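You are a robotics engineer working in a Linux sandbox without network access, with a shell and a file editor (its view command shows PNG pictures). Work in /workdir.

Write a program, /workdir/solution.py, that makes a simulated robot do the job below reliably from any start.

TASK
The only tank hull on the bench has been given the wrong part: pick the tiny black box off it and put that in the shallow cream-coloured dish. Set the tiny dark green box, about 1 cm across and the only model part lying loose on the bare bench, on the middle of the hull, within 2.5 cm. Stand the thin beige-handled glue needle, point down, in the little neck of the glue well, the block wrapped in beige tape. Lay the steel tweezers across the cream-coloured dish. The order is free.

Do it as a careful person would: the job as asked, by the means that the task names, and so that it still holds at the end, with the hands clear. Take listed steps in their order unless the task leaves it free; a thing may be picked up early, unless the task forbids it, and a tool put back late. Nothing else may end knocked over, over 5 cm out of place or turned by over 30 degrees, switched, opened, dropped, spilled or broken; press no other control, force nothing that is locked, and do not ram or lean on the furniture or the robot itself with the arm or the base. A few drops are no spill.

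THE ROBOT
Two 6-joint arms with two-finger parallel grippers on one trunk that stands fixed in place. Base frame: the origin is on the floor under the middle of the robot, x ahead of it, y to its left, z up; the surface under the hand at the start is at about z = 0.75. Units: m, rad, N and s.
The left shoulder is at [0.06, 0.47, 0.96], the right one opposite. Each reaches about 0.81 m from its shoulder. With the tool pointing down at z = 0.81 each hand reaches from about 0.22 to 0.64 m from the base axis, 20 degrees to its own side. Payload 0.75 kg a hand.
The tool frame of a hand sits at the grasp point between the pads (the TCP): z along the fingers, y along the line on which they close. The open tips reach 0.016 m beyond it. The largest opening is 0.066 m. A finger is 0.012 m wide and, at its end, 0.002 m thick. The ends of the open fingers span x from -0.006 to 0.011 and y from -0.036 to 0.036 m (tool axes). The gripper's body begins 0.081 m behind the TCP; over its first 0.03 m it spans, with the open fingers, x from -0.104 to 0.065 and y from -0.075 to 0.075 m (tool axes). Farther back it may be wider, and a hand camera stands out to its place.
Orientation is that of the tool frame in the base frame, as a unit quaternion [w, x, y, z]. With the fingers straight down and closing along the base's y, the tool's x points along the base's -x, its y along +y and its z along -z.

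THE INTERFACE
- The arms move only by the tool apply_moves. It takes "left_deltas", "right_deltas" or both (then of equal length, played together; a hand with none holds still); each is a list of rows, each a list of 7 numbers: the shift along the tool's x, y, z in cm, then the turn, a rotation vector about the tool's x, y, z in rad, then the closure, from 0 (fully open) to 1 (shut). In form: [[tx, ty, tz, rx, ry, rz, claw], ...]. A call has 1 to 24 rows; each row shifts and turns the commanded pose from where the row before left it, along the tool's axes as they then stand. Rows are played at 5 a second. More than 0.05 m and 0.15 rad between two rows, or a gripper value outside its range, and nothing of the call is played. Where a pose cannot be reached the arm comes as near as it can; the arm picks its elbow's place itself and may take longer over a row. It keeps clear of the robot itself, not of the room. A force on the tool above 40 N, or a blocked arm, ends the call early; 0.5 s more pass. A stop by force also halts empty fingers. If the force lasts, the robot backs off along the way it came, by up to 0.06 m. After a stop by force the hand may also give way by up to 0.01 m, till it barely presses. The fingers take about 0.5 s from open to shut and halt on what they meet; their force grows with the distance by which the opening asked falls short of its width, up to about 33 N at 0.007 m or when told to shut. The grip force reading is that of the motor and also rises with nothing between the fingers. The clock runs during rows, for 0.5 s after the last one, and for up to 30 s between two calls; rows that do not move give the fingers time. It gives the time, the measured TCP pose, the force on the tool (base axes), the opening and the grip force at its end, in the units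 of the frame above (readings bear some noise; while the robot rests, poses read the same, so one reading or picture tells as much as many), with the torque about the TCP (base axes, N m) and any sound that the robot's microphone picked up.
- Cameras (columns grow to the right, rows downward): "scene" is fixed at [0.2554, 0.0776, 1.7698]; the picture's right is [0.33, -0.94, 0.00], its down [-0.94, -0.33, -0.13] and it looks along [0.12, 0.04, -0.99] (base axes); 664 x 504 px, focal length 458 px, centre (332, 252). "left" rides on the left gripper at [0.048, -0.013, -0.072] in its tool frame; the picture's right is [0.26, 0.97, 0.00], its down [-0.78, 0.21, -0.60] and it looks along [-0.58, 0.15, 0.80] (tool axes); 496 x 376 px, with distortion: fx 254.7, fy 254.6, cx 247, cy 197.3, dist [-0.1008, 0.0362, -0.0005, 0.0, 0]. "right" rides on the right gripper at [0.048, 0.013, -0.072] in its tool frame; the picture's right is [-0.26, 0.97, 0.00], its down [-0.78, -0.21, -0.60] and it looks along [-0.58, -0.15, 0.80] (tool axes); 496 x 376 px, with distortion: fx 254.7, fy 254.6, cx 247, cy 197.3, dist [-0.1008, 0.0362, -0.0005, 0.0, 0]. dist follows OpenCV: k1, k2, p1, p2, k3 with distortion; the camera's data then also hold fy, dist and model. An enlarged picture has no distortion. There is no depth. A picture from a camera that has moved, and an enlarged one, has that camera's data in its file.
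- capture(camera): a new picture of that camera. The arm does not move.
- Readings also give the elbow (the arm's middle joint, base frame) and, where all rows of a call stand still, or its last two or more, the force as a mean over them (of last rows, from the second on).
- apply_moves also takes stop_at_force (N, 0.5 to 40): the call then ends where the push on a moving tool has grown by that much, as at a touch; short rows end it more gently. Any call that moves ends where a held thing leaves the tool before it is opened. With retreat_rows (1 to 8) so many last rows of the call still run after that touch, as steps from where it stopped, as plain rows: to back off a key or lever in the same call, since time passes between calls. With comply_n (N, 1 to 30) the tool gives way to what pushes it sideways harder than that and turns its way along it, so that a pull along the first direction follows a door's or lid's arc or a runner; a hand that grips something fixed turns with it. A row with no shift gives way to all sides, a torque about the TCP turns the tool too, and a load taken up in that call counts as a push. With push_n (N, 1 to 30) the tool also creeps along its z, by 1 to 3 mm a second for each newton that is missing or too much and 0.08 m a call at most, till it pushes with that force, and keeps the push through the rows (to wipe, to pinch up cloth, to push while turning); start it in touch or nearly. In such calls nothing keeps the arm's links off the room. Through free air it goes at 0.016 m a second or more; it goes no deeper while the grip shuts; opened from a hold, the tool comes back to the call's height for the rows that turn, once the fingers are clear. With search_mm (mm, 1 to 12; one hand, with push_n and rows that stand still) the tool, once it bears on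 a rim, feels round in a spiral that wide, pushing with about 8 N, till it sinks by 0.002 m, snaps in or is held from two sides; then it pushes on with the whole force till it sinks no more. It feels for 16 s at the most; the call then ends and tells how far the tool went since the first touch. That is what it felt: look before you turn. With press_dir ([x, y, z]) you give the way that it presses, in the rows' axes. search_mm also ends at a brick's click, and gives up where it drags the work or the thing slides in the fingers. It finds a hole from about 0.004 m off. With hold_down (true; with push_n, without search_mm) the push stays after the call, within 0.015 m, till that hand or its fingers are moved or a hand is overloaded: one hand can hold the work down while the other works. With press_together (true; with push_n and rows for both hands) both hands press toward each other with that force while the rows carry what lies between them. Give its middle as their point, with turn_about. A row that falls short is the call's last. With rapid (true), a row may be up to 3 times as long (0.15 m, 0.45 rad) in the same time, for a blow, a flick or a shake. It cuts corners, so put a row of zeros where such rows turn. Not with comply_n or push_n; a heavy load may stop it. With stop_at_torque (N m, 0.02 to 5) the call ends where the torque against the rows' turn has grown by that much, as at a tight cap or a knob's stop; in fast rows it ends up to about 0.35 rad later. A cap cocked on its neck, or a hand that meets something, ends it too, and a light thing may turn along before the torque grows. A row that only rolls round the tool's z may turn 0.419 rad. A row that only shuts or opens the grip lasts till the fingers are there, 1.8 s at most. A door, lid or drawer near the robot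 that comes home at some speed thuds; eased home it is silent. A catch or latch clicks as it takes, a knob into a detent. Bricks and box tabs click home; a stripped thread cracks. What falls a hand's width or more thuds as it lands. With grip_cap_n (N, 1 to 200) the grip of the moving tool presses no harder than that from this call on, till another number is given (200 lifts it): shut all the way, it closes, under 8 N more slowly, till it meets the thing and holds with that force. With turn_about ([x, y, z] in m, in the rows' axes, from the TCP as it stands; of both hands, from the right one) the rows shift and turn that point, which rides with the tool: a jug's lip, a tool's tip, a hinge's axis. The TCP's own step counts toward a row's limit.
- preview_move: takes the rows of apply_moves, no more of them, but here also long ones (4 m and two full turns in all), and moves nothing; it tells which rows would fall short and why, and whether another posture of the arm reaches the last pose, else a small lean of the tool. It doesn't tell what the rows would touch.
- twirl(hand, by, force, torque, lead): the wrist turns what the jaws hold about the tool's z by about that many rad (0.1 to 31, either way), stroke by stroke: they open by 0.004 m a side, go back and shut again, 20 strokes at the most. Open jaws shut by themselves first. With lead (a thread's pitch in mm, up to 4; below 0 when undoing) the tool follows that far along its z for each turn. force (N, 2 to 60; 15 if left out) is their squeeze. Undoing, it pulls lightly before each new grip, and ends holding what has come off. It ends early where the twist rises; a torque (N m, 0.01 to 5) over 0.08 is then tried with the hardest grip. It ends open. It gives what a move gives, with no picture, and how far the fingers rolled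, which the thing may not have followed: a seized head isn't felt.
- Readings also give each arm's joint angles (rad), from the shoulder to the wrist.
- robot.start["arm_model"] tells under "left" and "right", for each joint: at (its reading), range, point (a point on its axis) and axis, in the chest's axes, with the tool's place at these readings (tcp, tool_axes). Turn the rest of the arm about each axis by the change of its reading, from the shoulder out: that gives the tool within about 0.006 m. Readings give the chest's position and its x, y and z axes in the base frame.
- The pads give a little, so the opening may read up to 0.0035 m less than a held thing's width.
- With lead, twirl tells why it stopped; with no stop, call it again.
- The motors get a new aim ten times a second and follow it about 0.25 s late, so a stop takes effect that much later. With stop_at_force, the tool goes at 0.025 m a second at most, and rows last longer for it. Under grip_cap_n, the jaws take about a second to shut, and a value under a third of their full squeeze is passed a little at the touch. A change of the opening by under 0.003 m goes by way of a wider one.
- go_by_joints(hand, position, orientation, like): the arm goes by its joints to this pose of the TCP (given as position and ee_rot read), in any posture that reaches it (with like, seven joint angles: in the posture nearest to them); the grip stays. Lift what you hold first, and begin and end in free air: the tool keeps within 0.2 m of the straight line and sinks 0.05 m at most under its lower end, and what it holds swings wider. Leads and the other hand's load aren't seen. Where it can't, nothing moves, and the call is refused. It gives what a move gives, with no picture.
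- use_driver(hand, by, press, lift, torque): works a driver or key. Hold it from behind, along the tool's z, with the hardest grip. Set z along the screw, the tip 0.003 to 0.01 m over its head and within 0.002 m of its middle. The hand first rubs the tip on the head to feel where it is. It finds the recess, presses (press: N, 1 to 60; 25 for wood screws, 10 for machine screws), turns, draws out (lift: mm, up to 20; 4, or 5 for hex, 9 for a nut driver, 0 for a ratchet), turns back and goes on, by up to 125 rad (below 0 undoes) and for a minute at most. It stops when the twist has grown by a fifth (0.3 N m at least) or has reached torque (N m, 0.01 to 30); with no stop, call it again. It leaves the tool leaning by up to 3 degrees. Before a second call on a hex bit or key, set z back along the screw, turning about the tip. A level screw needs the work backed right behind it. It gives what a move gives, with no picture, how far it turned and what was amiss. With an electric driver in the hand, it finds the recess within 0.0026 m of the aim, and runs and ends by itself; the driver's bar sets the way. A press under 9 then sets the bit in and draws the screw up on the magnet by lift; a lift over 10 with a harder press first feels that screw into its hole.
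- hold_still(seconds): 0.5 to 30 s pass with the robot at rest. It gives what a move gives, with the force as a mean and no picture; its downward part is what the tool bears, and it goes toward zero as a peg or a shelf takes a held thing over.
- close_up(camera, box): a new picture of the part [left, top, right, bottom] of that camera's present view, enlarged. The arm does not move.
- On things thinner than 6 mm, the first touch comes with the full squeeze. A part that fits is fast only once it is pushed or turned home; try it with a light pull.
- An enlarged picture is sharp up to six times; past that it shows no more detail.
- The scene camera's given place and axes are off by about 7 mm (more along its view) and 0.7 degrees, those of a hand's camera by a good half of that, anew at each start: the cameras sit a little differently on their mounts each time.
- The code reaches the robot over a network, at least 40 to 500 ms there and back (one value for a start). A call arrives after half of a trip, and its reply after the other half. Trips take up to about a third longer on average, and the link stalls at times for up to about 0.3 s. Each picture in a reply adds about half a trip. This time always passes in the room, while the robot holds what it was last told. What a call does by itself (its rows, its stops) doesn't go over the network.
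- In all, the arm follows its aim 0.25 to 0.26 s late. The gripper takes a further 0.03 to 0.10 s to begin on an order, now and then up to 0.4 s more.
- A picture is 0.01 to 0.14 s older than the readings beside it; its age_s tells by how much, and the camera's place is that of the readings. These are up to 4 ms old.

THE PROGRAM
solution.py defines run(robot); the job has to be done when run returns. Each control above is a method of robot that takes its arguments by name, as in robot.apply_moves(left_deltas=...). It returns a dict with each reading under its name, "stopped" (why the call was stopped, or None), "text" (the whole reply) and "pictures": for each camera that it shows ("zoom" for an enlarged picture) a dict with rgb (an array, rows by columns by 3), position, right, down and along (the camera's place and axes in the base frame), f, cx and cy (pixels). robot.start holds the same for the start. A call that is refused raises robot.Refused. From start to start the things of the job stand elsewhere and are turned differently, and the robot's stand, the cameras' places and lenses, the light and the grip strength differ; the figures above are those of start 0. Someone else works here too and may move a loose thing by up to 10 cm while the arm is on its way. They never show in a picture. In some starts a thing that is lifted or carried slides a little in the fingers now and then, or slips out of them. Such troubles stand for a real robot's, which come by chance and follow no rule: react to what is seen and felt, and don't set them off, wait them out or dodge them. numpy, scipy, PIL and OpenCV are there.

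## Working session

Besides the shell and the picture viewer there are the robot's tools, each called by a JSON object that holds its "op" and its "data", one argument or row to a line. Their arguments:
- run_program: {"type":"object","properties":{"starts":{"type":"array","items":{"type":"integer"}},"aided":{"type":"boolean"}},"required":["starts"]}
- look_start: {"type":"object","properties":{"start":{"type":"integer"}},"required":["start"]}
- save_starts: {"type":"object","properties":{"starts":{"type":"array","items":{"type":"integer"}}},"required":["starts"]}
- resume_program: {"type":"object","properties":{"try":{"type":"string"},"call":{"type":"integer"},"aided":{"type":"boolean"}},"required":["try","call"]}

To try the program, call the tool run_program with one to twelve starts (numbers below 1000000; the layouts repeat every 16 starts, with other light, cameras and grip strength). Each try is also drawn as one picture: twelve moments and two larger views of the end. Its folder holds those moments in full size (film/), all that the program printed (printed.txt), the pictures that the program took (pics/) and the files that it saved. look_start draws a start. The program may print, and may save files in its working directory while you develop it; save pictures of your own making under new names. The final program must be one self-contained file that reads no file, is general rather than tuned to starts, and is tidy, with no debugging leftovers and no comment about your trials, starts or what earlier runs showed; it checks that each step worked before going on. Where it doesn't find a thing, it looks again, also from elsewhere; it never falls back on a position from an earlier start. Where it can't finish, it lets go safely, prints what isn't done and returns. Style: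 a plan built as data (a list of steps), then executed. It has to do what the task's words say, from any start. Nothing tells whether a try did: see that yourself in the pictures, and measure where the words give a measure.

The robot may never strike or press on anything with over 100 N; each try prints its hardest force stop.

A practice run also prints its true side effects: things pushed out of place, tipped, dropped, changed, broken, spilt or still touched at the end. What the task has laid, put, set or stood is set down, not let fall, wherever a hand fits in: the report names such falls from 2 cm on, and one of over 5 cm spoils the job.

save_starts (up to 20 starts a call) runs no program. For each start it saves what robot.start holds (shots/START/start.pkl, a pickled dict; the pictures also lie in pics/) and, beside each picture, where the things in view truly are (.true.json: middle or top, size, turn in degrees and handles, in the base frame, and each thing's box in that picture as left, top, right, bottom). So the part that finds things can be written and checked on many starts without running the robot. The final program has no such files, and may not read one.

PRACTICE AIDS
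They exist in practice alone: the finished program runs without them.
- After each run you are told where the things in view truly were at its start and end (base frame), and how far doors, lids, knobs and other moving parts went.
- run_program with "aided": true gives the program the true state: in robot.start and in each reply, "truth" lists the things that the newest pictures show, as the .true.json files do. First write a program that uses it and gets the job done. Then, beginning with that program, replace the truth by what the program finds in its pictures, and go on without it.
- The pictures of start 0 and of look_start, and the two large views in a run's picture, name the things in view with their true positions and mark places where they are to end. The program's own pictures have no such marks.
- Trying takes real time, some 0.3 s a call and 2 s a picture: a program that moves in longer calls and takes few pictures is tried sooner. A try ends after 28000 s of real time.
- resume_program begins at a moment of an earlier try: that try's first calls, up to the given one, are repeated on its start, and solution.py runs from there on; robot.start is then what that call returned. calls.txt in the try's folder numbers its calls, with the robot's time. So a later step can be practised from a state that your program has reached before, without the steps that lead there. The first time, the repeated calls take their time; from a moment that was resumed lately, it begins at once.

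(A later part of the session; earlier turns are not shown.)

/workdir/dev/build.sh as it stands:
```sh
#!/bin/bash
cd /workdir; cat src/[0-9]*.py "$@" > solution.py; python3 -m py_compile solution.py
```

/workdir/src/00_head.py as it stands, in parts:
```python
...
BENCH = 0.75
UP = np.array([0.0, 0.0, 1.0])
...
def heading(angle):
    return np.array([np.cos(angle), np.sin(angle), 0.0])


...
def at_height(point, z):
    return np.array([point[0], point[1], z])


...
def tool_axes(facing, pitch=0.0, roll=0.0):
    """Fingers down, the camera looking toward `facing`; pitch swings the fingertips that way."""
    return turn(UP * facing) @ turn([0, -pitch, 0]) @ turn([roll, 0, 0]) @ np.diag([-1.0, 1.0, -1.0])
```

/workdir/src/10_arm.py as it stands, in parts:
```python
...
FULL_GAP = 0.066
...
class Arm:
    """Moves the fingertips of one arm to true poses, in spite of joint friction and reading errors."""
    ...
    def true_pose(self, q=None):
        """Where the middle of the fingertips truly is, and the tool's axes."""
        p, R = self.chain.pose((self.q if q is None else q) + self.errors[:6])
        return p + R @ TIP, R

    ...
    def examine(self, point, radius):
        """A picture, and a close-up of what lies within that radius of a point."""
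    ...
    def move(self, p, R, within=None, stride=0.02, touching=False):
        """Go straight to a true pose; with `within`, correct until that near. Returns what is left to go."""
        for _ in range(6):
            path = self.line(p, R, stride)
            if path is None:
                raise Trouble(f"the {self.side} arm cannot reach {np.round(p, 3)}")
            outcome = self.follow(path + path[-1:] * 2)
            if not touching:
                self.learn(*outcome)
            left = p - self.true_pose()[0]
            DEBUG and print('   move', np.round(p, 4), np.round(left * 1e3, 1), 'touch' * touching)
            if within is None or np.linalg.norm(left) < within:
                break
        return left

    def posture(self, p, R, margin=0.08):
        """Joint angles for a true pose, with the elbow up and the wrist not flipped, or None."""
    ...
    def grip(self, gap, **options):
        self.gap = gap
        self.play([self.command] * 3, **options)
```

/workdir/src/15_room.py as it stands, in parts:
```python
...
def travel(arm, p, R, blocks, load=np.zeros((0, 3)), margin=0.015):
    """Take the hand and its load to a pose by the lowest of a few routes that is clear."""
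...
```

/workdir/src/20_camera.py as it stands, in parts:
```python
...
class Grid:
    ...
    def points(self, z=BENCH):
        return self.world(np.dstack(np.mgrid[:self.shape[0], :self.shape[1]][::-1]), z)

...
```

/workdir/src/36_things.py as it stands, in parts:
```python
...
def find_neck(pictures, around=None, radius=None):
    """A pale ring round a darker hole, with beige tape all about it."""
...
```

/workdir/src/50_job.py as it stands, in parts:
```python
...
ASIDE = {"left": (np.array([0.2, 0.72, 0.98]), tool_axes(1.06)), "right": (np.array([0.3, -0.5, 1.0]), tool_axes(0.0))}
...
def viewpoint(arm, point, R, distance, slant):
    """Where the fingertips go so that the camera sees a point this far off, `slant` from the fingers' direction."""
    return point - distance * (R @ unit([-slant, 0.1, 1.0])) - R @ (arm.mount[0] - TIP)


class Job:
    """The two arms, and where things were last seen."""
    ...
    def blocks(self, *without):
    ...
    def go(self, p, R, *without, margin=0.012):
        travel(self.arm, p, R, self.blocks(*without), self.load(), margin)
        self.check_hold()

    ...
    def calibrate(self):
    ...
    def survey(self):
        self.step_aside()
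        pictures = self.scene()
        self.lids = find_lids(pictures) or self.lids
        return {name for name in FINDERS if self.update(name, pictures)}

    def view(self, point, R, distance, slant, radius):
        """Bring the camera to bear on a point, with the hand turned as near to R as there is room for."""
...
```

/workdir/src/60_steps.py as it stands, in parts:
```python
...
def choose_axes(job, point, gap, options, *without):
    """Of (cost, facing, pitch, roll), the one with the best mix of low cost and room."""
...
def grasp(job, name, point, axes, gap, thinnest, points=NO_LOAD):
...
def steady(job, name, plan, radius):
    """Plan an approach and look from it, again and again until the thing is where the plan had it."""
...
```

{"op": "run_program", "data": {
  "starts": [0],
  "aided": true
}}

```text
start 0: the program ran to its end; ended at 223 s after 138 calls; force stops 0; side effects: none; picture: runs/010_start0/film.png
truly, at the start (base frame, m): glue needle middle [0.32, 0.136, 0.752], turned 0.0 degrees; taped glue well middle [0.327, 0.0, 0.769], turned -90.0 degrees; stowage box middle [0.43, 0.17, 0.765], turned -90.0 degrees; dish flaps top [0.495, 0.288, 0.751], turned 132.0 degrees; stowage box middle [0.388, 0.277, 0.751], turned -45.0 degrees; glue-stained reject hull middle [0.43, 0.17, 0.759], turned 0.0 degrees; steel tweezers middle [0.668, 0.197, 0.754], turned 152.0 degrees; taped flap dish middle [0.495, 0.288, 0.756], turned 132.0 degrees; lid middle [0.474, -0.002, 0.868], turned 70.0 degrees; lid middle [0.5, 0.05, 0.878], turned -134.0 degrees; glue bottle middle [0.474, -0.002, 0.811], turned 70.0 degrees; glue remover bottle middle [0.5, 0.05, 0.816], turned -134.0 degrees; hatch cover middle [0.383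, -0.066, 0.752], turned -90.0 degrees; hatch cover middle [0.395, -0.06, 0.752], turned -50.0 degrees; black dipping cap middle [0.274, 0.023, 0.754], turned -90.0 degrees; hatch cover middle [0.404, -0.069, 0.755], turned -20.0 degrees
truly, at the end (base frame, m): glue needle middle [0.32, 0.136, 0.752], turned 0.0 degrees; taped glue well middle [0.327, 0.0, 0.769], turned -90.0 degrees; stowage box middle [0.493, 0.308, 0.753], turned 150.0 degrees; dish flaps top [0.495, 0.287, 0.751], turned 132.0 degrees; stowage box middle [0.436, 0.17, 0.765], turned 90.0 degrees; glue-stained reject hull middle [0.439, 0.169, 0.759], turned 0.0 degrees; steel tweezers middle [0.494, 0.29, 0.767], turned 165.0 degrees; taped flap dish middle [0.495, 0.287, 0.756], turned 132.0 degrees; counting scale middle [0.31, -0.68, 0.759], turned -87.0 degrees; reject bin middle [0.555, -0.47, 0.813], turned -90.0 degrees; counting scale tare button middle [0.227, -0.739, 0.769], slid to -0.0 (shut 0.0, open 0.002); hatch dish middle [0.286, -0.221, 0.757], turned -90.0 degrees; masking tape middle [0.605, -0.32, 0.762], turned -90.0 degrees; dial middle [0.59, 0.71, 0.798], turned to 0.0 degrees (shut 0.0, open 355.0)
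truly, parts that move: dial turns from 0 (shut) to 355 (open) degrees: 0 at the start, 0 to 0 on the way, 0 at the end; tweezer arm turns from 0 (shut) to 6 (open) degrees: -0 at the start, -0 to 6.1 on the way, -0 at the end; counting scale tare button slides from 0 (shut) to 2 (open) mm: -0 at the start, -0 to -0 on the way, -0 at the end
.7882] [ 2.1 -2.   2.5] 
  gap 0.0041 14.1
  axes [-30.   0.   0.] 0.01
  see dish (array([0.4982, 0.2882, 0.763 ]), 0, 0.92, '')
   move [0.4932 0.3109 0.7575] [-0.8 -1.3 -1.3] 
   move [0.4932 0.3109 0.7575] [ 0.5 -0.5 -0.1] 
   move [0.4932 0.3109 0.7495] [-3.   1.3 -1.6] touch
   move [0.4961 0.3094 0.776 ] [-2.2  2.  -2.1] 
  see black box (array([0.4958, 0.3087, 0.7515]), -30, np.float64(0.0), True)
== green box
  axes [-45.   0.   0.] 0.01
  see green box (array([0.3911, 0.2777, 0.75  ]), -45, np.float64(1.0), False)
  axes [-45.   0.   0.] 0.01
   move [0.3911 0.2777 0.756 ] [-0.  -0.4 -0.4] 
   move [0.3911 0.2777 0.748 ] [ 1.5 -0.4 -1.8] touch
  gap 0.0045 13.3
   move [0.3927 0.2804 0.7746] [ 1.5  1.9 -0.5] 
  gap 0.0045 13.0
  axes [90.  0.  0.] 0.11
  see hull (array([0.4366, 0.1698, 0.763 ]), 0, 0.83, '')
   move [0.4366 0.1698 0.769 ] [-0.5  0.4 -0.1] 
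   move [0.4366 0.1698 0.761 ] [ 0.4  0.4 -2. ] touch
   move [0.4365 0.1697 0.7881] [-0.4  0.3  2.8] 
  see green box (array([0.4395, 0.1691, 0.763 ]), -92, np.float64(0.11), True)
== tweezers
  axes [331.  25.   0.] 0.44
  see tweezers (array([0.6695, 0.1939, 0.753 ]), 151, 0.95, False)
  axes [331.  25.   0.] 0.44
   move [0.6695 0.1939 0.7581] [-1.2  1.6 -5. ] 
   move [0.6695 0.1939 0.7581] [ 1.5 -0.9  3.6] 
   move [0.6695 0.1939 0.7581] [ 1.1 -0.6  3.1] 
   move [0.6695 0.1939 0.7581] [-0.1  0.6 -0. ] 
   move [0.6695 0.1939 0.7501] [ 0.6  0.4 -1.6] touch
  gap 0.0035 13.5
   move [0.6702 0.1942 0.7767] [ 1.  -0.1  3. ] 
  gap 0.0035 13.7
  axes [-15.  25.   0.] 0.46
  see dish (array([0.4963, 0.2875, 0.763 ]), 0, 0.86, '')
   move [0.4963 0.2875 0.7711] [ 0.4  1.2 -1.3] 
   move [0.4963 0.2875 0.7711] [-1.7 -0.6 -0.1] 
   move [0.4963 0.2875 0.7711] [-1.1 -1.1 -1.3] 
   move [0.4963 0.2875 0.7711] [ 0.5 -0.5  0.5] 
   move [0.4963 0.2875 0.7631] [-1.2  0.  -1.7] touch
   move [0.4976 0.2875 0.7897] [ 0.6 -0.8  1. ] 
  see tweezers None
TROUBLE the tweezers are not seen across the dish
   move [0.4322 0.3011 0.8497] [2.4 1.4 1.2] 
  see hull (array([0.4388, 0.1698, 0.763 ]), 1, 1.0, '')
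  see dish (array([0.4969, 0.2862, 0.763 ]), 0, 0.95, '')
  see well (array([0.3289, 0.0059, 0.789 ]), 0, 0.89, '')
  see black box (array([0.4732, 0.3064, 0.7515]), -18, np.float64(0.13), True)
  see green box (array([0.4391, 0.1697, 0.763 ]), -90, np.float64(0.1), True)
  see tweezers (array([ 0.543 , -0.0421,  0.753 ]), 350, 0.73, False)
  see needle (array([0.3235, 0.1142, 0.752 ]), 90, 0.92, False)
```

```bash
cd /workdir; head -24 runs/010_start0/printed.txt
```

```text
cal 621 [ 0.7  0.1  0.  -1.8 -1.2  1.5]
  see hull (array([0.4306, 0.17  , 0.763 ]), 0, 1.0, '')
  see dish (array([0.4972, 0.2869, 0.763 ]), 0, 0.98, '')
  see well (array([0.3289, 0.0059, 0.789 ]), 0, 0.89, '')
  see black box (array([0.4331, 0.17  , 0.763 ]), -90, np.float64(0.1), False)
  see green box (array([0.3916, 0.2766, 0.75  ]), -45, np.float64(1.0), False)
  see tweezers (array([0.6712, 0.1931, 0.753 ]), 151, 0.99, False)
  see needle (array([0.3236, 0.1143, 0.752 ]), 90, 0.92, False)
== black box
  axes [90.  0.  0.] 0.11
  see black box (array([0.4332, 0.17  , 0.763 ]), -90, np.float64(0.1), False)
  axes [90.  0.  0.] 0.11
   move [0.4332 0.17   0.769 ] [-2.4  1.4 -0.9] 
   move [0.4332 0.17   0.769 ] [ 1.1 -0.6  2.9] 
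   move [0.4332 0.17   0.769 ] [ 1.1 -0.8  1. ] 
   move [0.4332 0.17   0.769 ] [-1.6  0.4 -0.4] 
   move [0.4332 0.17   0.769 ] [-0.7  0.5 -0.1] 
   move [0.4332 0.17   0.761 ] [ 0.1 -0.4 -2. ] touch
  gap 0.0041 14.6
   move [0.4332 0.1699 0.7882] [ 2.1 -2.   2.5] 
  gap 0.0041 14.1
  axes [-30.   0.   0.] 0.01
  see dish (array([0.4982, 0.2882, 0.763 ]), 0, 0.92, '')
   move [0.4932 0.3109 0.7575] [-0.8 -1.3 -1.3] 
```

View /workdir/runs/010_start0/film.png

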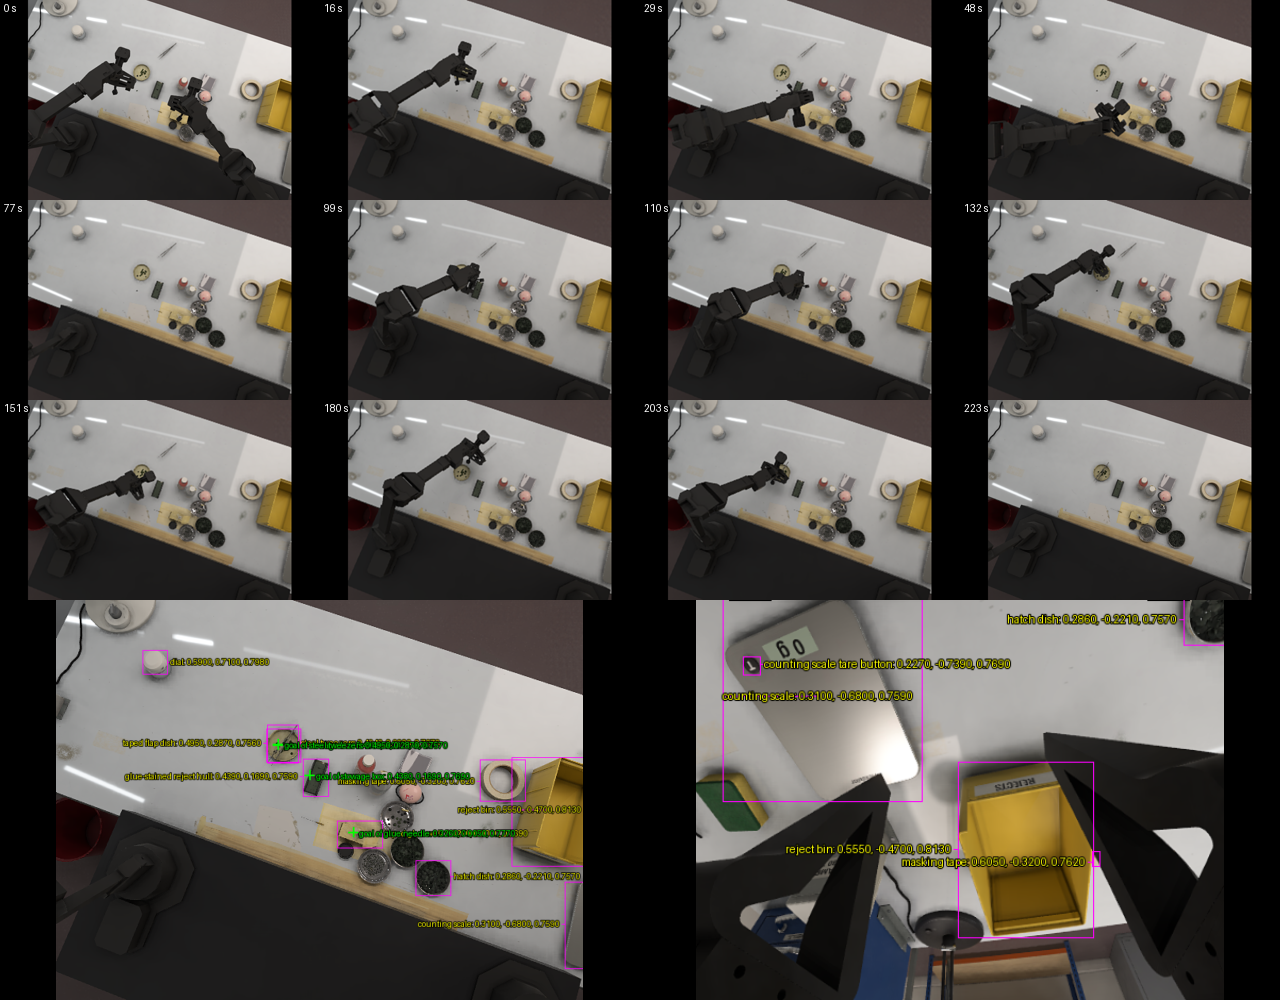

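```bash
cd /workdir; cat > dev/x5.py <<'E'
DEBUG=True
import pickle
def slim(c):
    d=dict(c.__dict__);d['rgb']=np.clip(d['rgb'],0,400).astype(np.float16) if d['rgb'].dtype!=np.uint8 else d['rgb'];return d
def run(robot):
    LOG=dict(moves=[],pics=[])
    old=Arm.follow
    def follow(self,path,**o):
        q0,c0=self.q.copy(),self.command.copy();r=old(self,path,**o)
        if self.side=='left':LOG['moves'].append((q0,c0,np.array(path),self.command.copy(),self.q.copy()))
        return r
    Arm.follow=follow
    job=Job(robot);job.calibrate();job.survey();arm,hp=job.arm,job.helper
    def truth():
        t=robot.capture(camera='scene')['truth']
        return t
    def nd(rep):
        return [(t['centre'],t['yaw'],t['tilt'],t['foot_top_z']) for t in rep if t['name']=='glue needle']
    try:
        def axes_for(n):
            return choose_axes(job,at_height(n.at,BENCH),0.014,[(.1*k,n.angle+np.pi,np.radians(-30+5*k),0) for k in range(5)])
        n,_=steady(job,'needle',lambda n:(None,job.view(n.at+.02*heading(n.angle),axes_for(n).R,.16,.3,.045)),.14)
        axes=axes_for(n);point=at_height(n.at,BENCH)+.002*heading(n.angle)
        grasp(job,'needle',point,axes,0.014,0.001)
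        d=heading(n.angle)@axes.R;g=(.0038*UP-.004*UP*0)@axes.R*0
        job.held.points=np.array([g+d*s for s in(-.014,0,.02,.04,.054)]);tipl=job.held.points[-1]
        LOG['pics'].append(('lifted',[slim(c) for c in arm.examine(arm.true_pose()[0]+arm.true_pose()[1]@(d*.03),.035)],arm.true_pose(),nd(truth())))
        neck=job.seen['well'].at;f=np.radians(-45);R=tool_axes(f,np.pi/2+axes.pitch)
        above=neck+.008*UP-R@tipl
        job.go(above-.035*heading(f),R,margin=.008)
        arm.move(above-.035*heading(f),R,within=.002)
        P=arm.examine(neck,.02);LOG['pics'].append(('off',[slim(c) for c in P],arm.true_pose(),nd(truth())))
        k=find_neck(P,neck,.03);print('neck',k and ((k.at-neck)*1e3).round(1),k and k.score)
        Rh=tool_axes(np.radians(55),np.radians(28));ph=viewpoint(hp,neck+.015*UP,Rh,.27,.45);print(ph,hp.posture(ph,Rh))
        travel(hp,ph,Rh,job.blocks())
        P=hp.examine(neck+.02*UP,.06);LOG['pics'].append(('r0',[slim(c) for c in P],arm.true_pose(),[]))
        k=find_neck(P,neck,.06);print('neck r',k and ((k.at-neck)*1e3).round(1),k and k.score)
        c=k.at if k else neck
        arm.move(above,R,within=.001,stride=.008)
        for depth in(0,.016,.024,.030):
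            if depth:arm.move(above-depth*UP,R,stride=.004,touching=True)
            T=nd(truth());print(depth,T)
            LOG['pics'].append(('r%g'%depth,[slim(c) for c in hp.examine(c+.02*UP,.04)],arm.true_pose(),T))
        job.held=None;arm.grip(.012);print(nd(truth()));arm.grip(.03)
        arm.move(arm.true_pose()[0]-.04*R[:,2],R);print(nd(truth()))
        LOG['pics'].append(('end',[slim(c) for c in hp.examine(c+.02*UP,.04)],arm.true_pose(),[]))
        arm.grip(FULL_GAP);arm.move(arm.true_pose()[0]+.05*UP,R)
        travel(hp,*ASIDE['right'],job.blocks());job.survey()
    except Trouble as e: print('TROUBLE',e)
    LOG['seen']=job.seen;LOG['errors']=arm.errors
    pickle.dump((robot.start,LOG),open('log.pkl','wb'))
E
sed -i "s/            DEBUG and print('   move'/            DEBUG > 1 and print('   move'/" src/10_arm.py; dev/build.sh dev/x5.py
```

```text
(no output)
```

{"op": "run_program", "data": {
  "starts": [0,2],
  "aided": true
}}

```text
start 0: the program ran to its end; ended at 153 s after 113 calls; force stops 0; side effects: none; picture: runs/011_start0/film.png
truly, at the start (base frame, m): glue needle middle [0.32, 0.136, 0.752], turned 0.0 degrees; taped glue well middle [0.327, 0.0, 0.769], turned -90.0 degrees; stowage box middle [0.43, 0.17, 0.765], turned -90.0 degrees; dish flaps top [0.495, 0.288, 0.751], turned 132.0 degrees; stowage box middle [0.388, 0.277, 0.751], turned -45.0 degrees; glue-stained reject hull middle [0.43, 0.17, 0.759], turned 0.0 degrees; steel tweezers middle [0.668, 0.197, 0.754], turned 152.0 degrees; taped flap dish middle [0.495, 0.288, 0.756], turned 132.0 degrees; lid middle [0.474, -0.002, 0.868], turned 70.0 degrees; lid middle [0.5, 0.05, 0.878], turned -134.0 degrees; glue bottle middle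 [0.474, -0.002, 0.811], turned 70.0 degrees; glue remover bottle middle [0.5, 0.05, 0.816], turned -134.0 degrees; hatch cover middle [0.383, -0.066, 0.752], turned -90.0 degrees; hatch cover middle [0.395, -0.06, 0.752], turned -50.0 degrees; black dipping cap middle [0.274, 0.023, 0.754], turned -90.0 degrees; hatch cover middle [0.404, -0.069, 0.755], turned -20.0 degrees
truly, at the end (base frame, m): glue needle middle [0.328, 0.001, 0.788], turned 66.0 degrees; taped glue well middle [0.327, 0.0, 0.769], turned -90.0 degrees; dish flaps top [0.495, 0.288, 0.751], turned 132.0 degrees; glue-stained reject hull middle [0.43, 0.17, 0.759], turned 0.0 degrees; steel tweezers middle [0.668, 0.197, 0.754], turned 152.0 degrees; taped flap dish middle [0.495, 0.288, 0.756], turned 132.0 degrees; counting scale middle [0.31, -0.68, 0.759], turned -87.0 degrees; reject bin middle [0.555, -0.47, 0.813], turned -90.0 degrees; counting scale tare button middle [0.227, -0.739, 0.769], slid to -0.0 (shut 0.0, open 0.002); hatch dish middle [0.286, -0.221, 0.757], turned -90.0 degrees; masking tape middle [0.605, -0.32, 0.762], turned -90.0 degrees; dial middle [0.59, 0.71, 0.798], turned to 0.0 degrees (shut 0.0, open 355.0)
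truly, parts that move: dial turns from 0 (shut) to 355 (open) degrees: 0 at the start, 0 to 0 on the way, 0 at the end; drying fan speed dial turns from 0 (shut) to 120 (open) degrees: 0 at the start, 0 to 0 on the way, 0 at the end; drying fan vanes turns from 0 (shut) to 180 (open) degrees: 0 at the start, 0 to 0 on the way, 0 at the end; counting scale tare button slides from 0 (shut) to 2 (open) mm: -0 at the start, -0 to -0 on the way, -0 at the end
cal 594 [ 0.8  0.1  0.  -1.9 -1.1  1.5]
  see hull (array([0.4303, 0.1699, 0.763 ]), 0, 1.0, '')
  see dish (array([0.4969, 0.2862, 0.763 ]), 0, 0.98, '')
  see well (array([0.3284, 0.0056, 0.789 ]), 0, 0.89, '')
  see black box (array([0.4328, 0.1695, 0.763 ]), -90, np.float64(0.1), False)
  see green box (array([0.3915, 0.276 , 0.75  ]), -45, np.float64(1.0), False)
  see tweezers (array([0.6706, 0.192 , 0.753 ]), 151, 0.99, False)
  see needle (array([0.3231, 0.1139, 0.752 ]), 90, 0.93, False)
  axes [270. -10.   0.] 0.43
  see needle (array([0.3229, 0.1144, 0.752 ]), 90, 0.97, False)
  axes [270. -10.   0.] 0.43
  gap 0.0031 11.5
  gap 0.0031 11.3
neck None None
[ 0.28330593 -0.12474588  0.91058391] [ 1.0074618  -0.00439705  2.12726325 -0.04420174  0.53173392  0.07927612]
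neck r [0.9 9.9 0. ] 0.8640902837117513
0 [([0.325, 0.005, 0.83], 66.0, 1, [0.797, 0.864])]
0.016 [([0.325, 0.005, 0.815], 66.0, 0, [0.781, 0.849])]
0.024 [([0.326, 0.007, 0.808], 66.0, 0, [0.774, 0.841])]
0.03 [([0.326, 0.006, 0.801], 66.0, 0, [0.767, 0.835])]
[([0.328, 0.001, 0.788], 66.0, 15, [0.754, 0.821])]
[([0.328, 0.001, 0.788], 66.0, 15, [0.754, 0.821])]
  see hull (array([0.4302, 0.1698, 0.763 ]), 0, 1.0, '')
  see dish (array([0.4969, 0.2862, 0.763 ]), 0, 0.98, '')
  see well (array([0.3283, 0.0056, 0.789 ]), 0, 0.89, '')
  see black box (array([0.4326, 0.1695, 0.763 ]), -90, np.float64(0.1), False)
  see green box (array([0.3914, 0.2761, 0.75  ]), -45, np.float64(1.0), False)
  see tweezers (array([0.6706, 0.192 , 0.753 ]), 151, 0.99, False)
  see needle None

start 2: the program ran to its end; ended at 69 s after 40 calls; force stops 0; side effects: none; picture: runs/011_start2/film.png
truly, at the start (base frame, m): glue needle middle [0.32, 0.136, 0.752], turned 0.0 degrees; taped glue well middle [0.366, 0.051, 0.769], turned 82.0 degrees; stowage box middle [0.43, 0.17, 0.765], turned -90.0 degrees; dish flaps top [0.397, 0.263, 0.751], turned -86.0 degrees; glue-stained reject hull middle [0.43, 0.17, 0.759], turned 0.0 degrees; steel tweezers middle [0.58, 0.132, 0.754], turned 153.0 degrees; taped flap dish middle [0.397, 0.263, 0.756], turned -86.0 degrees; lid middle [0.474, -0.002, 0.868], turned 70.0 degrees; lid middle [0.5, 0.05, 0.878], turned -134.0 degrees; glue bottle middle [0.474, -0.002, 0.811], turned 70.0 degrees; hatch cover middle [0.383, -0.066, 0.752], turned -90.0 degrees; hatch cover middle [0.395, -0.06, 0.752], turned -50.0 degrees; hatch cover middle [0.387, -0.082, 0.755], turned 110.0 degrees; hatch cover middle [0.404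, -0.069, 0.755], turned -20.0 degrees; wheel dish middle [0.407, -0.079, 0.757], turned -90.0 degrees; hatch cover middle [0.396, -0.092, 0.755], turned -80.0 degrees
truly, at the end (base frame, m): glue needle middle [0.32, 0.136, 0.752], turned 0.0 degrees; taped glue well middle [0.366, 0.051, 0.769], turned 82.0 degrees; stowage box middle [0.43, 0.17, 0.765], turned -90.0 degrees; dish flaps top [0.397, 0.263, 0.751], turned -86.0 degrees; glue-stained reject hull middle [0.43, 0.17, 0.759], turned 0.0 degrees; steel tweezers middle [0.58, 0.132, 0.754], turned 153.0 degrees; taped flap dish middle [0.397, 0.263, 0.756], turned -86.0 degrees; counting scale middle [0.31, -0.68, 0.759], turned -87.0 degrees; reject bin middle [0.555, -0.47, 0.813], turned -90.0 degrees; counting scale tare button middle [0.227, -0.739, 0.769], slid to -0.0 (shut 0.0, open 0.002); hatch dish middle [0.286, -0.221, 0.757], turned -90.0 degrees; masking tape middle [0.605, -0.32, 0.762], turned -90.0 degrees; plate dish middle [0.33, -0.134, 0.757], turned -90.0 degrees
truly, parts that move: dial turns from 0 (shut) to 355 (open) degrees: 0 at the start, 0 to 0 on the way, 0 at the end; counting scale tare button slides from 0 (shut) to 2 (open) mm: -0 at the start, -0 to -0 on the way, -0 at the end
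cal 602 [-0.2  0.1 -0.6  0.8 -3.9 -2. ]
  see hull (array([0.4482, 0.1679, 0.763 ]), 0, 1.0, '')
  see dish (array([0.4146, 0.2602, 0.763 ]), 0, 0.97, '')
  see well (array([0.3823, 0.0436, 0.789 ]), 0, 0.89, '')
  see black box (array([0.4466, 0.1678, 0.763 ]), -90, np.float64(0.1), False)
  see green box (array([0.3366, 0.2339, 0.75  ]), -45, np.float64(1.0), False)
  see tweezers (array([0.5976, 0.125 , 0.753 ]), 153, 0.97, False)
  see needle (array([0.3365, 0.1115, 0.752 ]), 90, 0.96, False)
TROUBLE there is no room for the hand at [0.336 0.112 0.75 ]
```

```bash
cd /workdir; wc -l src/*.py dev/*.py; cat src/00_head.py src/10_arm.py src/15_room.py
```

```text
   61 src/00_head.py
  211 src/10_arm.py
   85 src/15_room.py
  105 src/20_camera.py
   72 src/30_sheet.py
   66 src/35_find.py
  136 src/36_things.py
  104 src/40_calib.py
  109 src/50_job.py
   76 src/55_locate.py
  152 src/60_steps.py
   17 dev/an1.py
   12 dev/an2.py
   23 dev/an3.py
   19 dev/an4.py
   52 dev/an5.py
   19 dev/an6.py
   13 dev/an7.py
   19 dev/det.py
    8 dev/det2.py
   10 dev/fake.py
   26 dev/kin.py
   38 dev/lib.py
   11 dev/mont.py
   11 dev/rebuild.py
   97 dev/reg.py
   12 dev/tab.py
   36 dev/vis.py
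   29 dev/x1.py
   32 dev/x2.py
   46 dev/x3.py
   10 dev/x4.py
   51 dev/x5.py
 1768 total
"""Model bench job: swap the box on the tank hull, stow the tweezers and the glue needle.

The scene camera maps the bench. The left hand's camera is registered against that map to find
how the arm's readings differ from its true pose. Each step of PLAN then looks, acts and checks.
Units are metres and radians, in the base frame.
"""
import copy
import itertools
from types import SimpleNamespace as Thing

import cv2
import numpy as np
from scipy.optimize import least_squares
from scipy.spatial.transform import Rotation

DEBUG = False
BENCH = 0.75
UP = np.array([0.0, 0.0, 1.0])


class Trouble(Exception):
    """A step did not go as planned and has to be looked at again."""


# ---------------------------------------------------------------- geometry

def turn(vector):
    return Rotation.from_rotvec(vector).as_matrix()


def turn_vector(matrix):
    return Rotation.from_matrix(matrix).as_rotvec()


def unit(v):
    v = np.asarray(v, float)
    return v / np.linalg.norm(v, axis=-1, keepdims=True)


def heading(angle):
    return np.array([np.cos(angle), np.sin(angle), 0.0])


def bearing(v):
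    return np.arctan2(v[1], v[0])


def at_height(point, z):
    return np.array([point[0], point[1], z])


def apart(a, b):
    """Distance of two points as seen from above."""
    return float(np.hypot(a[0] - b[0], a[1] - b[1]))


def tool_axes(facing, pitch=0.0, roll=0.0):
    """Fingers down, the camera looking toward `facing`; pitch swings the fingertips that way."""
    return turn(UP * facing) @ turn([0, -pitch, 0]) @ turn([roll, 0, 0]) @ np.diag([-1.0, 1.0, -1.0])


# ---------------------------------------------------------------- the arm

JOINTS = [0, 1, 3, 4, 5, 6]
TIP = np.array([0.004, 0.0, 0.016])
FULL_GAP = 0.066


class Chain:
    """Kinematics of one arm, as its motors read it."""

    def __init__(self, start, side):
        model, chest = start["arm_model"][side], np.array(start["chest position"])
        self.zero = np.array(model["at"])[JOINTS]
        self.limits = np.array(model["range"])[JOINTS]
        self.points = np.array(model["point"])[JOINTS] + chest
        self.axes = unit(np.array(model["axis"])[JOINTS])
        self.cross = np.array([np.cross(np.eye(3), a) for a in self.axes])
        self.tcp = np.array(model["tcp"]) + chest
        self.tool = Rotation.from_matrix(np.array(model["tool_axes"]).T).as_matrix()

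    def links(self, q):
        """TCP, tool axes, and a point and the direction of each joint's axis."""
        R, t, points, axes = np.eye(3), np.zeros(3), [], []
        for axis, K, point, angle in zip(self.axes, self.cross, self.points, q - self.zero):
            axes.append(R @ axis)
            points.append(R @ point + t)
            step = np.eye(3) + np.sin(angle) * K + (1 - np.cos(angle)) * K @ K
            t = t + R @ (point - step @ point)
            R = R @ step
        return R @ self.tcp + t, R @ self.tool, np.array(points), np.array(axes)

    def pose(self, q):
        return self.links(q)[:2]

    def solve(self, p, R, q, pose=None):
        """Joint angles near q that give this pose, or None."""
        q = np.array(q, float)
        for _ in range(40):
            here, axes_now, points, axes = self.links(q)
            if pose:
                here, axes_now = pose(q)
            miss = np.r_[p - here, turn_vector(R @ axes_now.T)]
            if abs(miss).max() < 2e-5:
                return q
            J = np.vstack([np.cross(axes, here - points).T, axes.T])
            step = np.linalg.solve(J.T @ J + 1e-6 * np.eye(6), J.T @ miss)
            q += step * min(1.0, 0.4 / abs(step).max())
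        return None


class Arm:
    """Moves the fingertips of one arm to true poses, in spite of joint friction and reading errors."""

    def __init__(self, robot, side):
        self.robot, self.side = robot, side
        self.chain = Chain(robot.start, side)
        self.errors = np.zeros(12)  # six joint offsets, then the shift and turn of the camera on its mount
        self.gap = FULL_GAP
        # A joint moves only when its command leads it by more than `slack` either side of `bias`.
        self.bias = np.array([0.0, -0.011, 0.006, 0.0, -0.005, 0.0])
        self.slack = np.array([0.004, 0.018, 0.009, 0.005, 0.005, 0.006])
        self.read(robot.start)
        self.command = self.q.copy()
        camera, (p, R) = Camera(robot.start["pictures"][side]), self.read_pose
        self.mount = R.T @ (camera.p - p), R.T @ camera.R

    def read(self, reply):
        self.reply = reply
        w, x, y, z = reply[self.side + "_ee_rot"]
        self.read_pose = np.array(reply[self.side + "_position"]), Rotation.from_quat([x, y, z, w]).as_matrix()
        coarse = np.array(reply[self.side + "_joint angles"])[JOINTS]
        fine = self.chain.solve(*self.read_pose, coarse)
        self.q = coarse if fine is None or abs(fine - coarse).max() > 0.02 else fine
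        self.opening = reply[self.side + "_finger_gap"]

    def true_pose(self, q=None):
        """Where the middle of the fingertips truly is, and the tool's axes."""
        p, R = self.chain.pose((self.q if q is None else q) + self.errors[:6])
        return p + R @ TIP, R

    def true_camera(self, camera, errors=None):
        errors = self.errors if errors is None else errors
        p, R = self.chain.pose(camera.q + errors[:6])
        return camera.placed(p + R @ (self.mount[0] + errors[6:9]), R @ turn(errors[9:]) @ self.mount[1])

    def look(self, box=None):
        """A picture by the hand's camera, or a close-up of a part, with the fingers masked out."""
        if box is None:
            camera = Camera(self.robot.capture(camera=self.side)["pictures"][self.side])
        else:
            camera = Camera(self.robot.close_up(camera=self.side, box=box)["pictures"]["zoom"])
        R = camera.R @ self.mount[1].T
        q = self.chain.solve(camera.p - R @ self.mount[0], R, self.q)
        if box is None and q is not None and abs(q - self.q).max() < 0.02:
            self.q = q
        camera.q = self.q
        camera = self.true_camera(camera)
        p, R = self.true_pose()
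        hidden = np.zeros(camera.rgb.shape[:2], np.uint8)
        for finger in finger_corners(self.opening, spare=0.001):
            outline = camera.project(p + between(finger[:-4]) @ R.T)
            cv2.fillConvexPoly(hidden, cv2.convexHull(np.clip(outline, -3000, 3000).astype(np.int32)), 1)
        camera.usable = ~grow(hidden, 2)
        return camera

    def examine(self, point, radius):
        """A picture, and a close-up of what lies within that radius of a point."""
        whole = self.look()
        frame = np.array(whole.rgb.shape[1::-1])
        reach = 1.15 * radius * whole.focal[0] / ((point - whole.p) @ whole.R[:, 2])
        half = frame / 2 * np.clip(2 * reach / frame[1], 1 / 6, 0.7)
        middle = np.clip(whole.project(point), half, frame - half)
        return [whole, expose_like(self.look([int(v) for v in (*(middle - half), *(middle + half))]), whole)]

    def joints_for(self, p, R, near=None, margin=0.05):
        q = self.chain.solve(p, R, self.q if near is None else near, self.true_pose)
        if q is None or (q < self.chain.limits[:, 0] + margin).any() or (q > self.chain.limits[:, 1] - margin).any():
            return None
        return q

    def play(self, commands, **options):
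        """Send joint commands as rows of tool shifts."""
        claw = float(np.clip(1 - self.gap / FULL_GAP, 0, 1))
        for first in range(0, len(commands), 24):
            rows = []
            for command in commands[first:first + 24]:
                (p0, R0), (p1, R1) = self.chain.pose(self.command), self.chain.pose(command)
                rows.append([*map(float, R0.T @ (p1 - p0) * 100), *map(float, turn_vector(R0.T @ R1)), claw])
                self.command = command
            self.read(self.robot.apply_moves(**{self.side + "_deltas": rows}, **options))
            if self.reply["stopped"]:
                self.command = self.q + self.bias
                raise Trouble(f"the {self.side} arm was stopped: {self.reply['stopped']}")

    def follow(self, path, **options):
        """Take the joints through these angles, leading each by its friction, and learn that lead."""
        start, commands = self.q, []
        last, lead, sense = start, self.command - start, np.zeros(6)
        for q in path:
            moving = abs(q - last) > 0.0006
            sense = np.where(moving, np.sign(q - last), sense)
            new_lead = np.where(moving, self.bias + sense * self.slack, lead)
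            if not commands and abs(new_lead - lead).max() > 0.006:
                commands.append(start + lead + 0.85 * (new_lead - lead))
            last, lead = np.where(moving, q, last), new_lead
            commands.append(last + lead)
        self.play(commands, **options)
        return start, last, sense

    def learn(self, start, aim, sense):
        short = np.clip(aim - self.q, -0.012, 0.012) * (sense != 0)
        stuck = abs(self.q - start) < 0.001
        self.bias += short * np.where(stuck, 0.5, 0.7)
        self.slack = np.clip(self.slack + sense * short * np.where(stuck, 0.5, 0.3), 0.001, 0.035)

    def line(self, p, R, stride, near=None, partly=False):
        """Joint angles along the straight line to this pose; None, or the first part, if that fails."""
        q = self.q if near is None else near
        p0, R0 = self.true_pose(q)
        swing = turn_vector(R @ R0.T)
        count = int(max(1, np.ceil(np.linalg.norm(p - p0) / stride), np.ceil(np.linalg.norm(swing) / 0.1)))
        path = []
        for share in np.arange(1, count + 1) / count:
            following = self.joints_for(p0 + share * (p - p0), turn(share * swing) @ R0, q, margin=0.02)
            if following is None or abs(following - q).max() > 0.6:
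                return path if partly else None
            path.append(following)
            q = following
        return path

    def move(self, p, R, within=None, stride=0.02, touching=False):
        """Go straight to a true pose; with `within`, correct until that near. Returns what is left to go."""
        for _ in range(6):
            path = self.line(p, R, stride)
            if path is None:
                raise Trouble(f"the {self.side} arm cannot reach {np.round(p, 3)}")
            outcome = self.follow(path + path[-1:] * 2)
            if not touching:
                self.learn(*outcome)
            left = p - self.true_pose()[0]
            DEBUG > 1 and print('   move', np.round(p, 4), np.round(left * 1e3, 1), 'touch' * touching)
            if within is None or np.linalg.norm(left) < within:
                break
        return left

    def posture(self, p, R, margin=0.08):
        """Joint angles for a true pose, with the elbow up and the wrist not flipped, or None."""
        chain = self.chain
        wrist = p - 0.21 * R[:, 2] - chain.points[0]
        seed = np.array([bearing(wrist) * chain.axes[0, 2], 0.3, 1.8, 0.0, 1.0, 0.0])
        axes = chain.links(seed)[3]
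        forearm = unit(np.cross(axes[2], axes[3]))
        seed[4] = np.copysign(1.0, forearm @ R[:, 2] * (forearm @ chain.pose(seed)[1][:, 2]))
        now = chain.pose(seed)[1]
        seed[5] = bearing(now.T @ R[:, 0]) * np.sign(chain.links(seed)[3][5] @ now[:, 2])
        return self.joints_for(p, R, seed, margin)

    def sweep(self, goal, start=None):
        """Joint angles evenly from here to the goal, in strides that fit a row."""
        start = self.q if start is None else start
        poses = [self.chain.pose(q) for q in np.linspace(start, goal, 7)]
        pace = max(max(np.linalg.norm(b[0] - a[0]) / 0.035, np.linalg.norm(turn_vector(b[1] @ a[1].T)) / 0.11)
                   for a, b in zip(poses, poses[1:]))
        count = int(np.ceil(max(6 * pace, abs(goal - start).max() / 0.15, 1)))
        return list(np.linspace(start, goal, count + 1)[1:])

    def grip(self, gap, **options):
        self.gap = gap
        self.play([self.command] * 3, **options)


# ---------------------------------------------------------------- the hand's shape, and room to move it

# Cross-sections of a finger in tool axes: z, thickness, and the span in x of its inner and its outer face.
FINGER = [(0.016, 0.002, (-0.001, 0.009), (-0.001, 0.009)), (0.006, 0.006, (-0.005, 0.011), (-0.003, 0.009)),
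          (-0.035, 0.022, (-0.020, 0.020), (-0.012, 0.014)), (-0.055, 0.032, (-0.028, 0.025), (-0.016, 0.018)),
          (-0.078, 0.040, (-0.029, 0.031), (-0.029, 0.031))]
# Opposite corners of the rail, camera, motor, bracket and wrist, in tool axes.
BODY = [((-0.022, -0.078, -0.108), (0.033, 0.078, -0.078)), ((0.030, -0.036, -0.105), (0.066, 0.012, -0.068)),
        ((-0.045, -0.035, -0.140), (0.030, 0.035, -0.088)), ((-0.115, -0.028, -0.150), (-0.045, 0.028, -0.098)),
        ((-0.040, -0.040, -0.250), (0.040, 0.040, -0.140))]


def finger_corners(gap, spare=0.0):
    """The corners of each finger's cross-sections, measured from the middle of the fingertips."""
    return [np.array([(x + grown, side * (gap / 2 + y), z + spare) for z, thickness, inner, outer in FINGER
                      for y, span in ((-spare, inner), (thickness + spare, outer))
                      for x, grown in zip(span, (-spare, spare))]) - TIP for side in (-1, 1)]


def between(corners):
    """Points along the edges that join successive cross-sections."""
    return np.linspace(corners[:-4], corners[4:], 5).reshape(-1, 3)


def finger_points(gap):
    corners = [between(finger).reshape(-1, 4, 3) for finger in finger_corners(gap)]
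    return np.concatenate([np.linspace(c[:, :2], c[:, 2:], 4).reshape(-1, 3) for c in corners])


def box_points(low, high):
    steps = [np.linspace(a, b, int((b - a) / 0.02) + 2) for a, b in zip(low, high)]
    points = np.array(list(itertools.product(*steps)))
    return points[(np.isclose(points, low) | np.isclose(points, high)).any(1)] - TIP


BODY_POINTS = np.concatenate([box_points(*box) for box in BODY])


def block(centre, radius, top, along=np.zeros(3)):
    """An upright obstacle: all within `radius` of the line centre +- along, up to the height `top`."""
    return Thing(centre=np.array(centre[:2]), along=np.array(along[:2]), radius=radius, top=top)


def clearance(points, blocks):
    """The least distance from these points to any block; below zero inside one."""
    least = 1.0
    for b in blocks:
        offset = points[:, :2] - b.centre
        share = np.clip(offset @ b.along / (b.along @ b.along + 1e-12), -1, 1)
        side, over = np.linalg.norm(offset - share[:, None] * b.along, axis=1) - b.radius, points[:, 2] - b.top
        least = min(least, np.where((side > 0) & (over > 0), np.hypot(side, over), np.maximum(side, over)).min())
    return least


FLOOR = block((0, 0), 9.0, BENCH)


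def travel(arm, p, R, blocks, load=np.zeros((0, 3)), margin=0.015):
    """Take the hand and its load to a pose by the lowest of a few routes that is clear."""
    shape = np.concatenate([BODY_POINTS, finger_points(max(arm.gap, arm.opening)), load])

    def room(q):
        here, axes = arm.true_pose(q)
        return clearance(here + shape @ axes.T, blocks + [FLOOR])

    goal = arm.posture(p, R)
    if goal is None:
        raise Trouble(f"the {arm.side} arm cannot reach {np.round(p, 3)}")
    ends = [(arm.true_pose(), arm.q), ((p, R), goal)]
    best, most = None, -1.0
    for level in [0.0, 0.785, 0.80, 0.82, 0.86, 0.90, 0.93, 0.96, 1.0, 1.05]:
        ramps = [[q] + (arm.line(at_height(at, level), axes, 0.02, q, partly=True) if level > at[2] else [])
                 for (at, axes), q in ends]
        across = arm.sweep(ramps[1][-1], ramps[0][-1])
        path = ramps[0][1:] + across + ramps[1][-2::-1]
        spare = min(room(q) for q in path) - min(margin, 0.8 * room(arm.q), 0.8 * room(goal))
        if spare > most:
            best, most = path, spare
        if spare >= 0:
            break
    if most < -0.6 * margin:
        raise Trouble(f"there is no clear way to {np.round(p, 3)}")
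    arm.learn(*arm.follow(best + [goal]))
```

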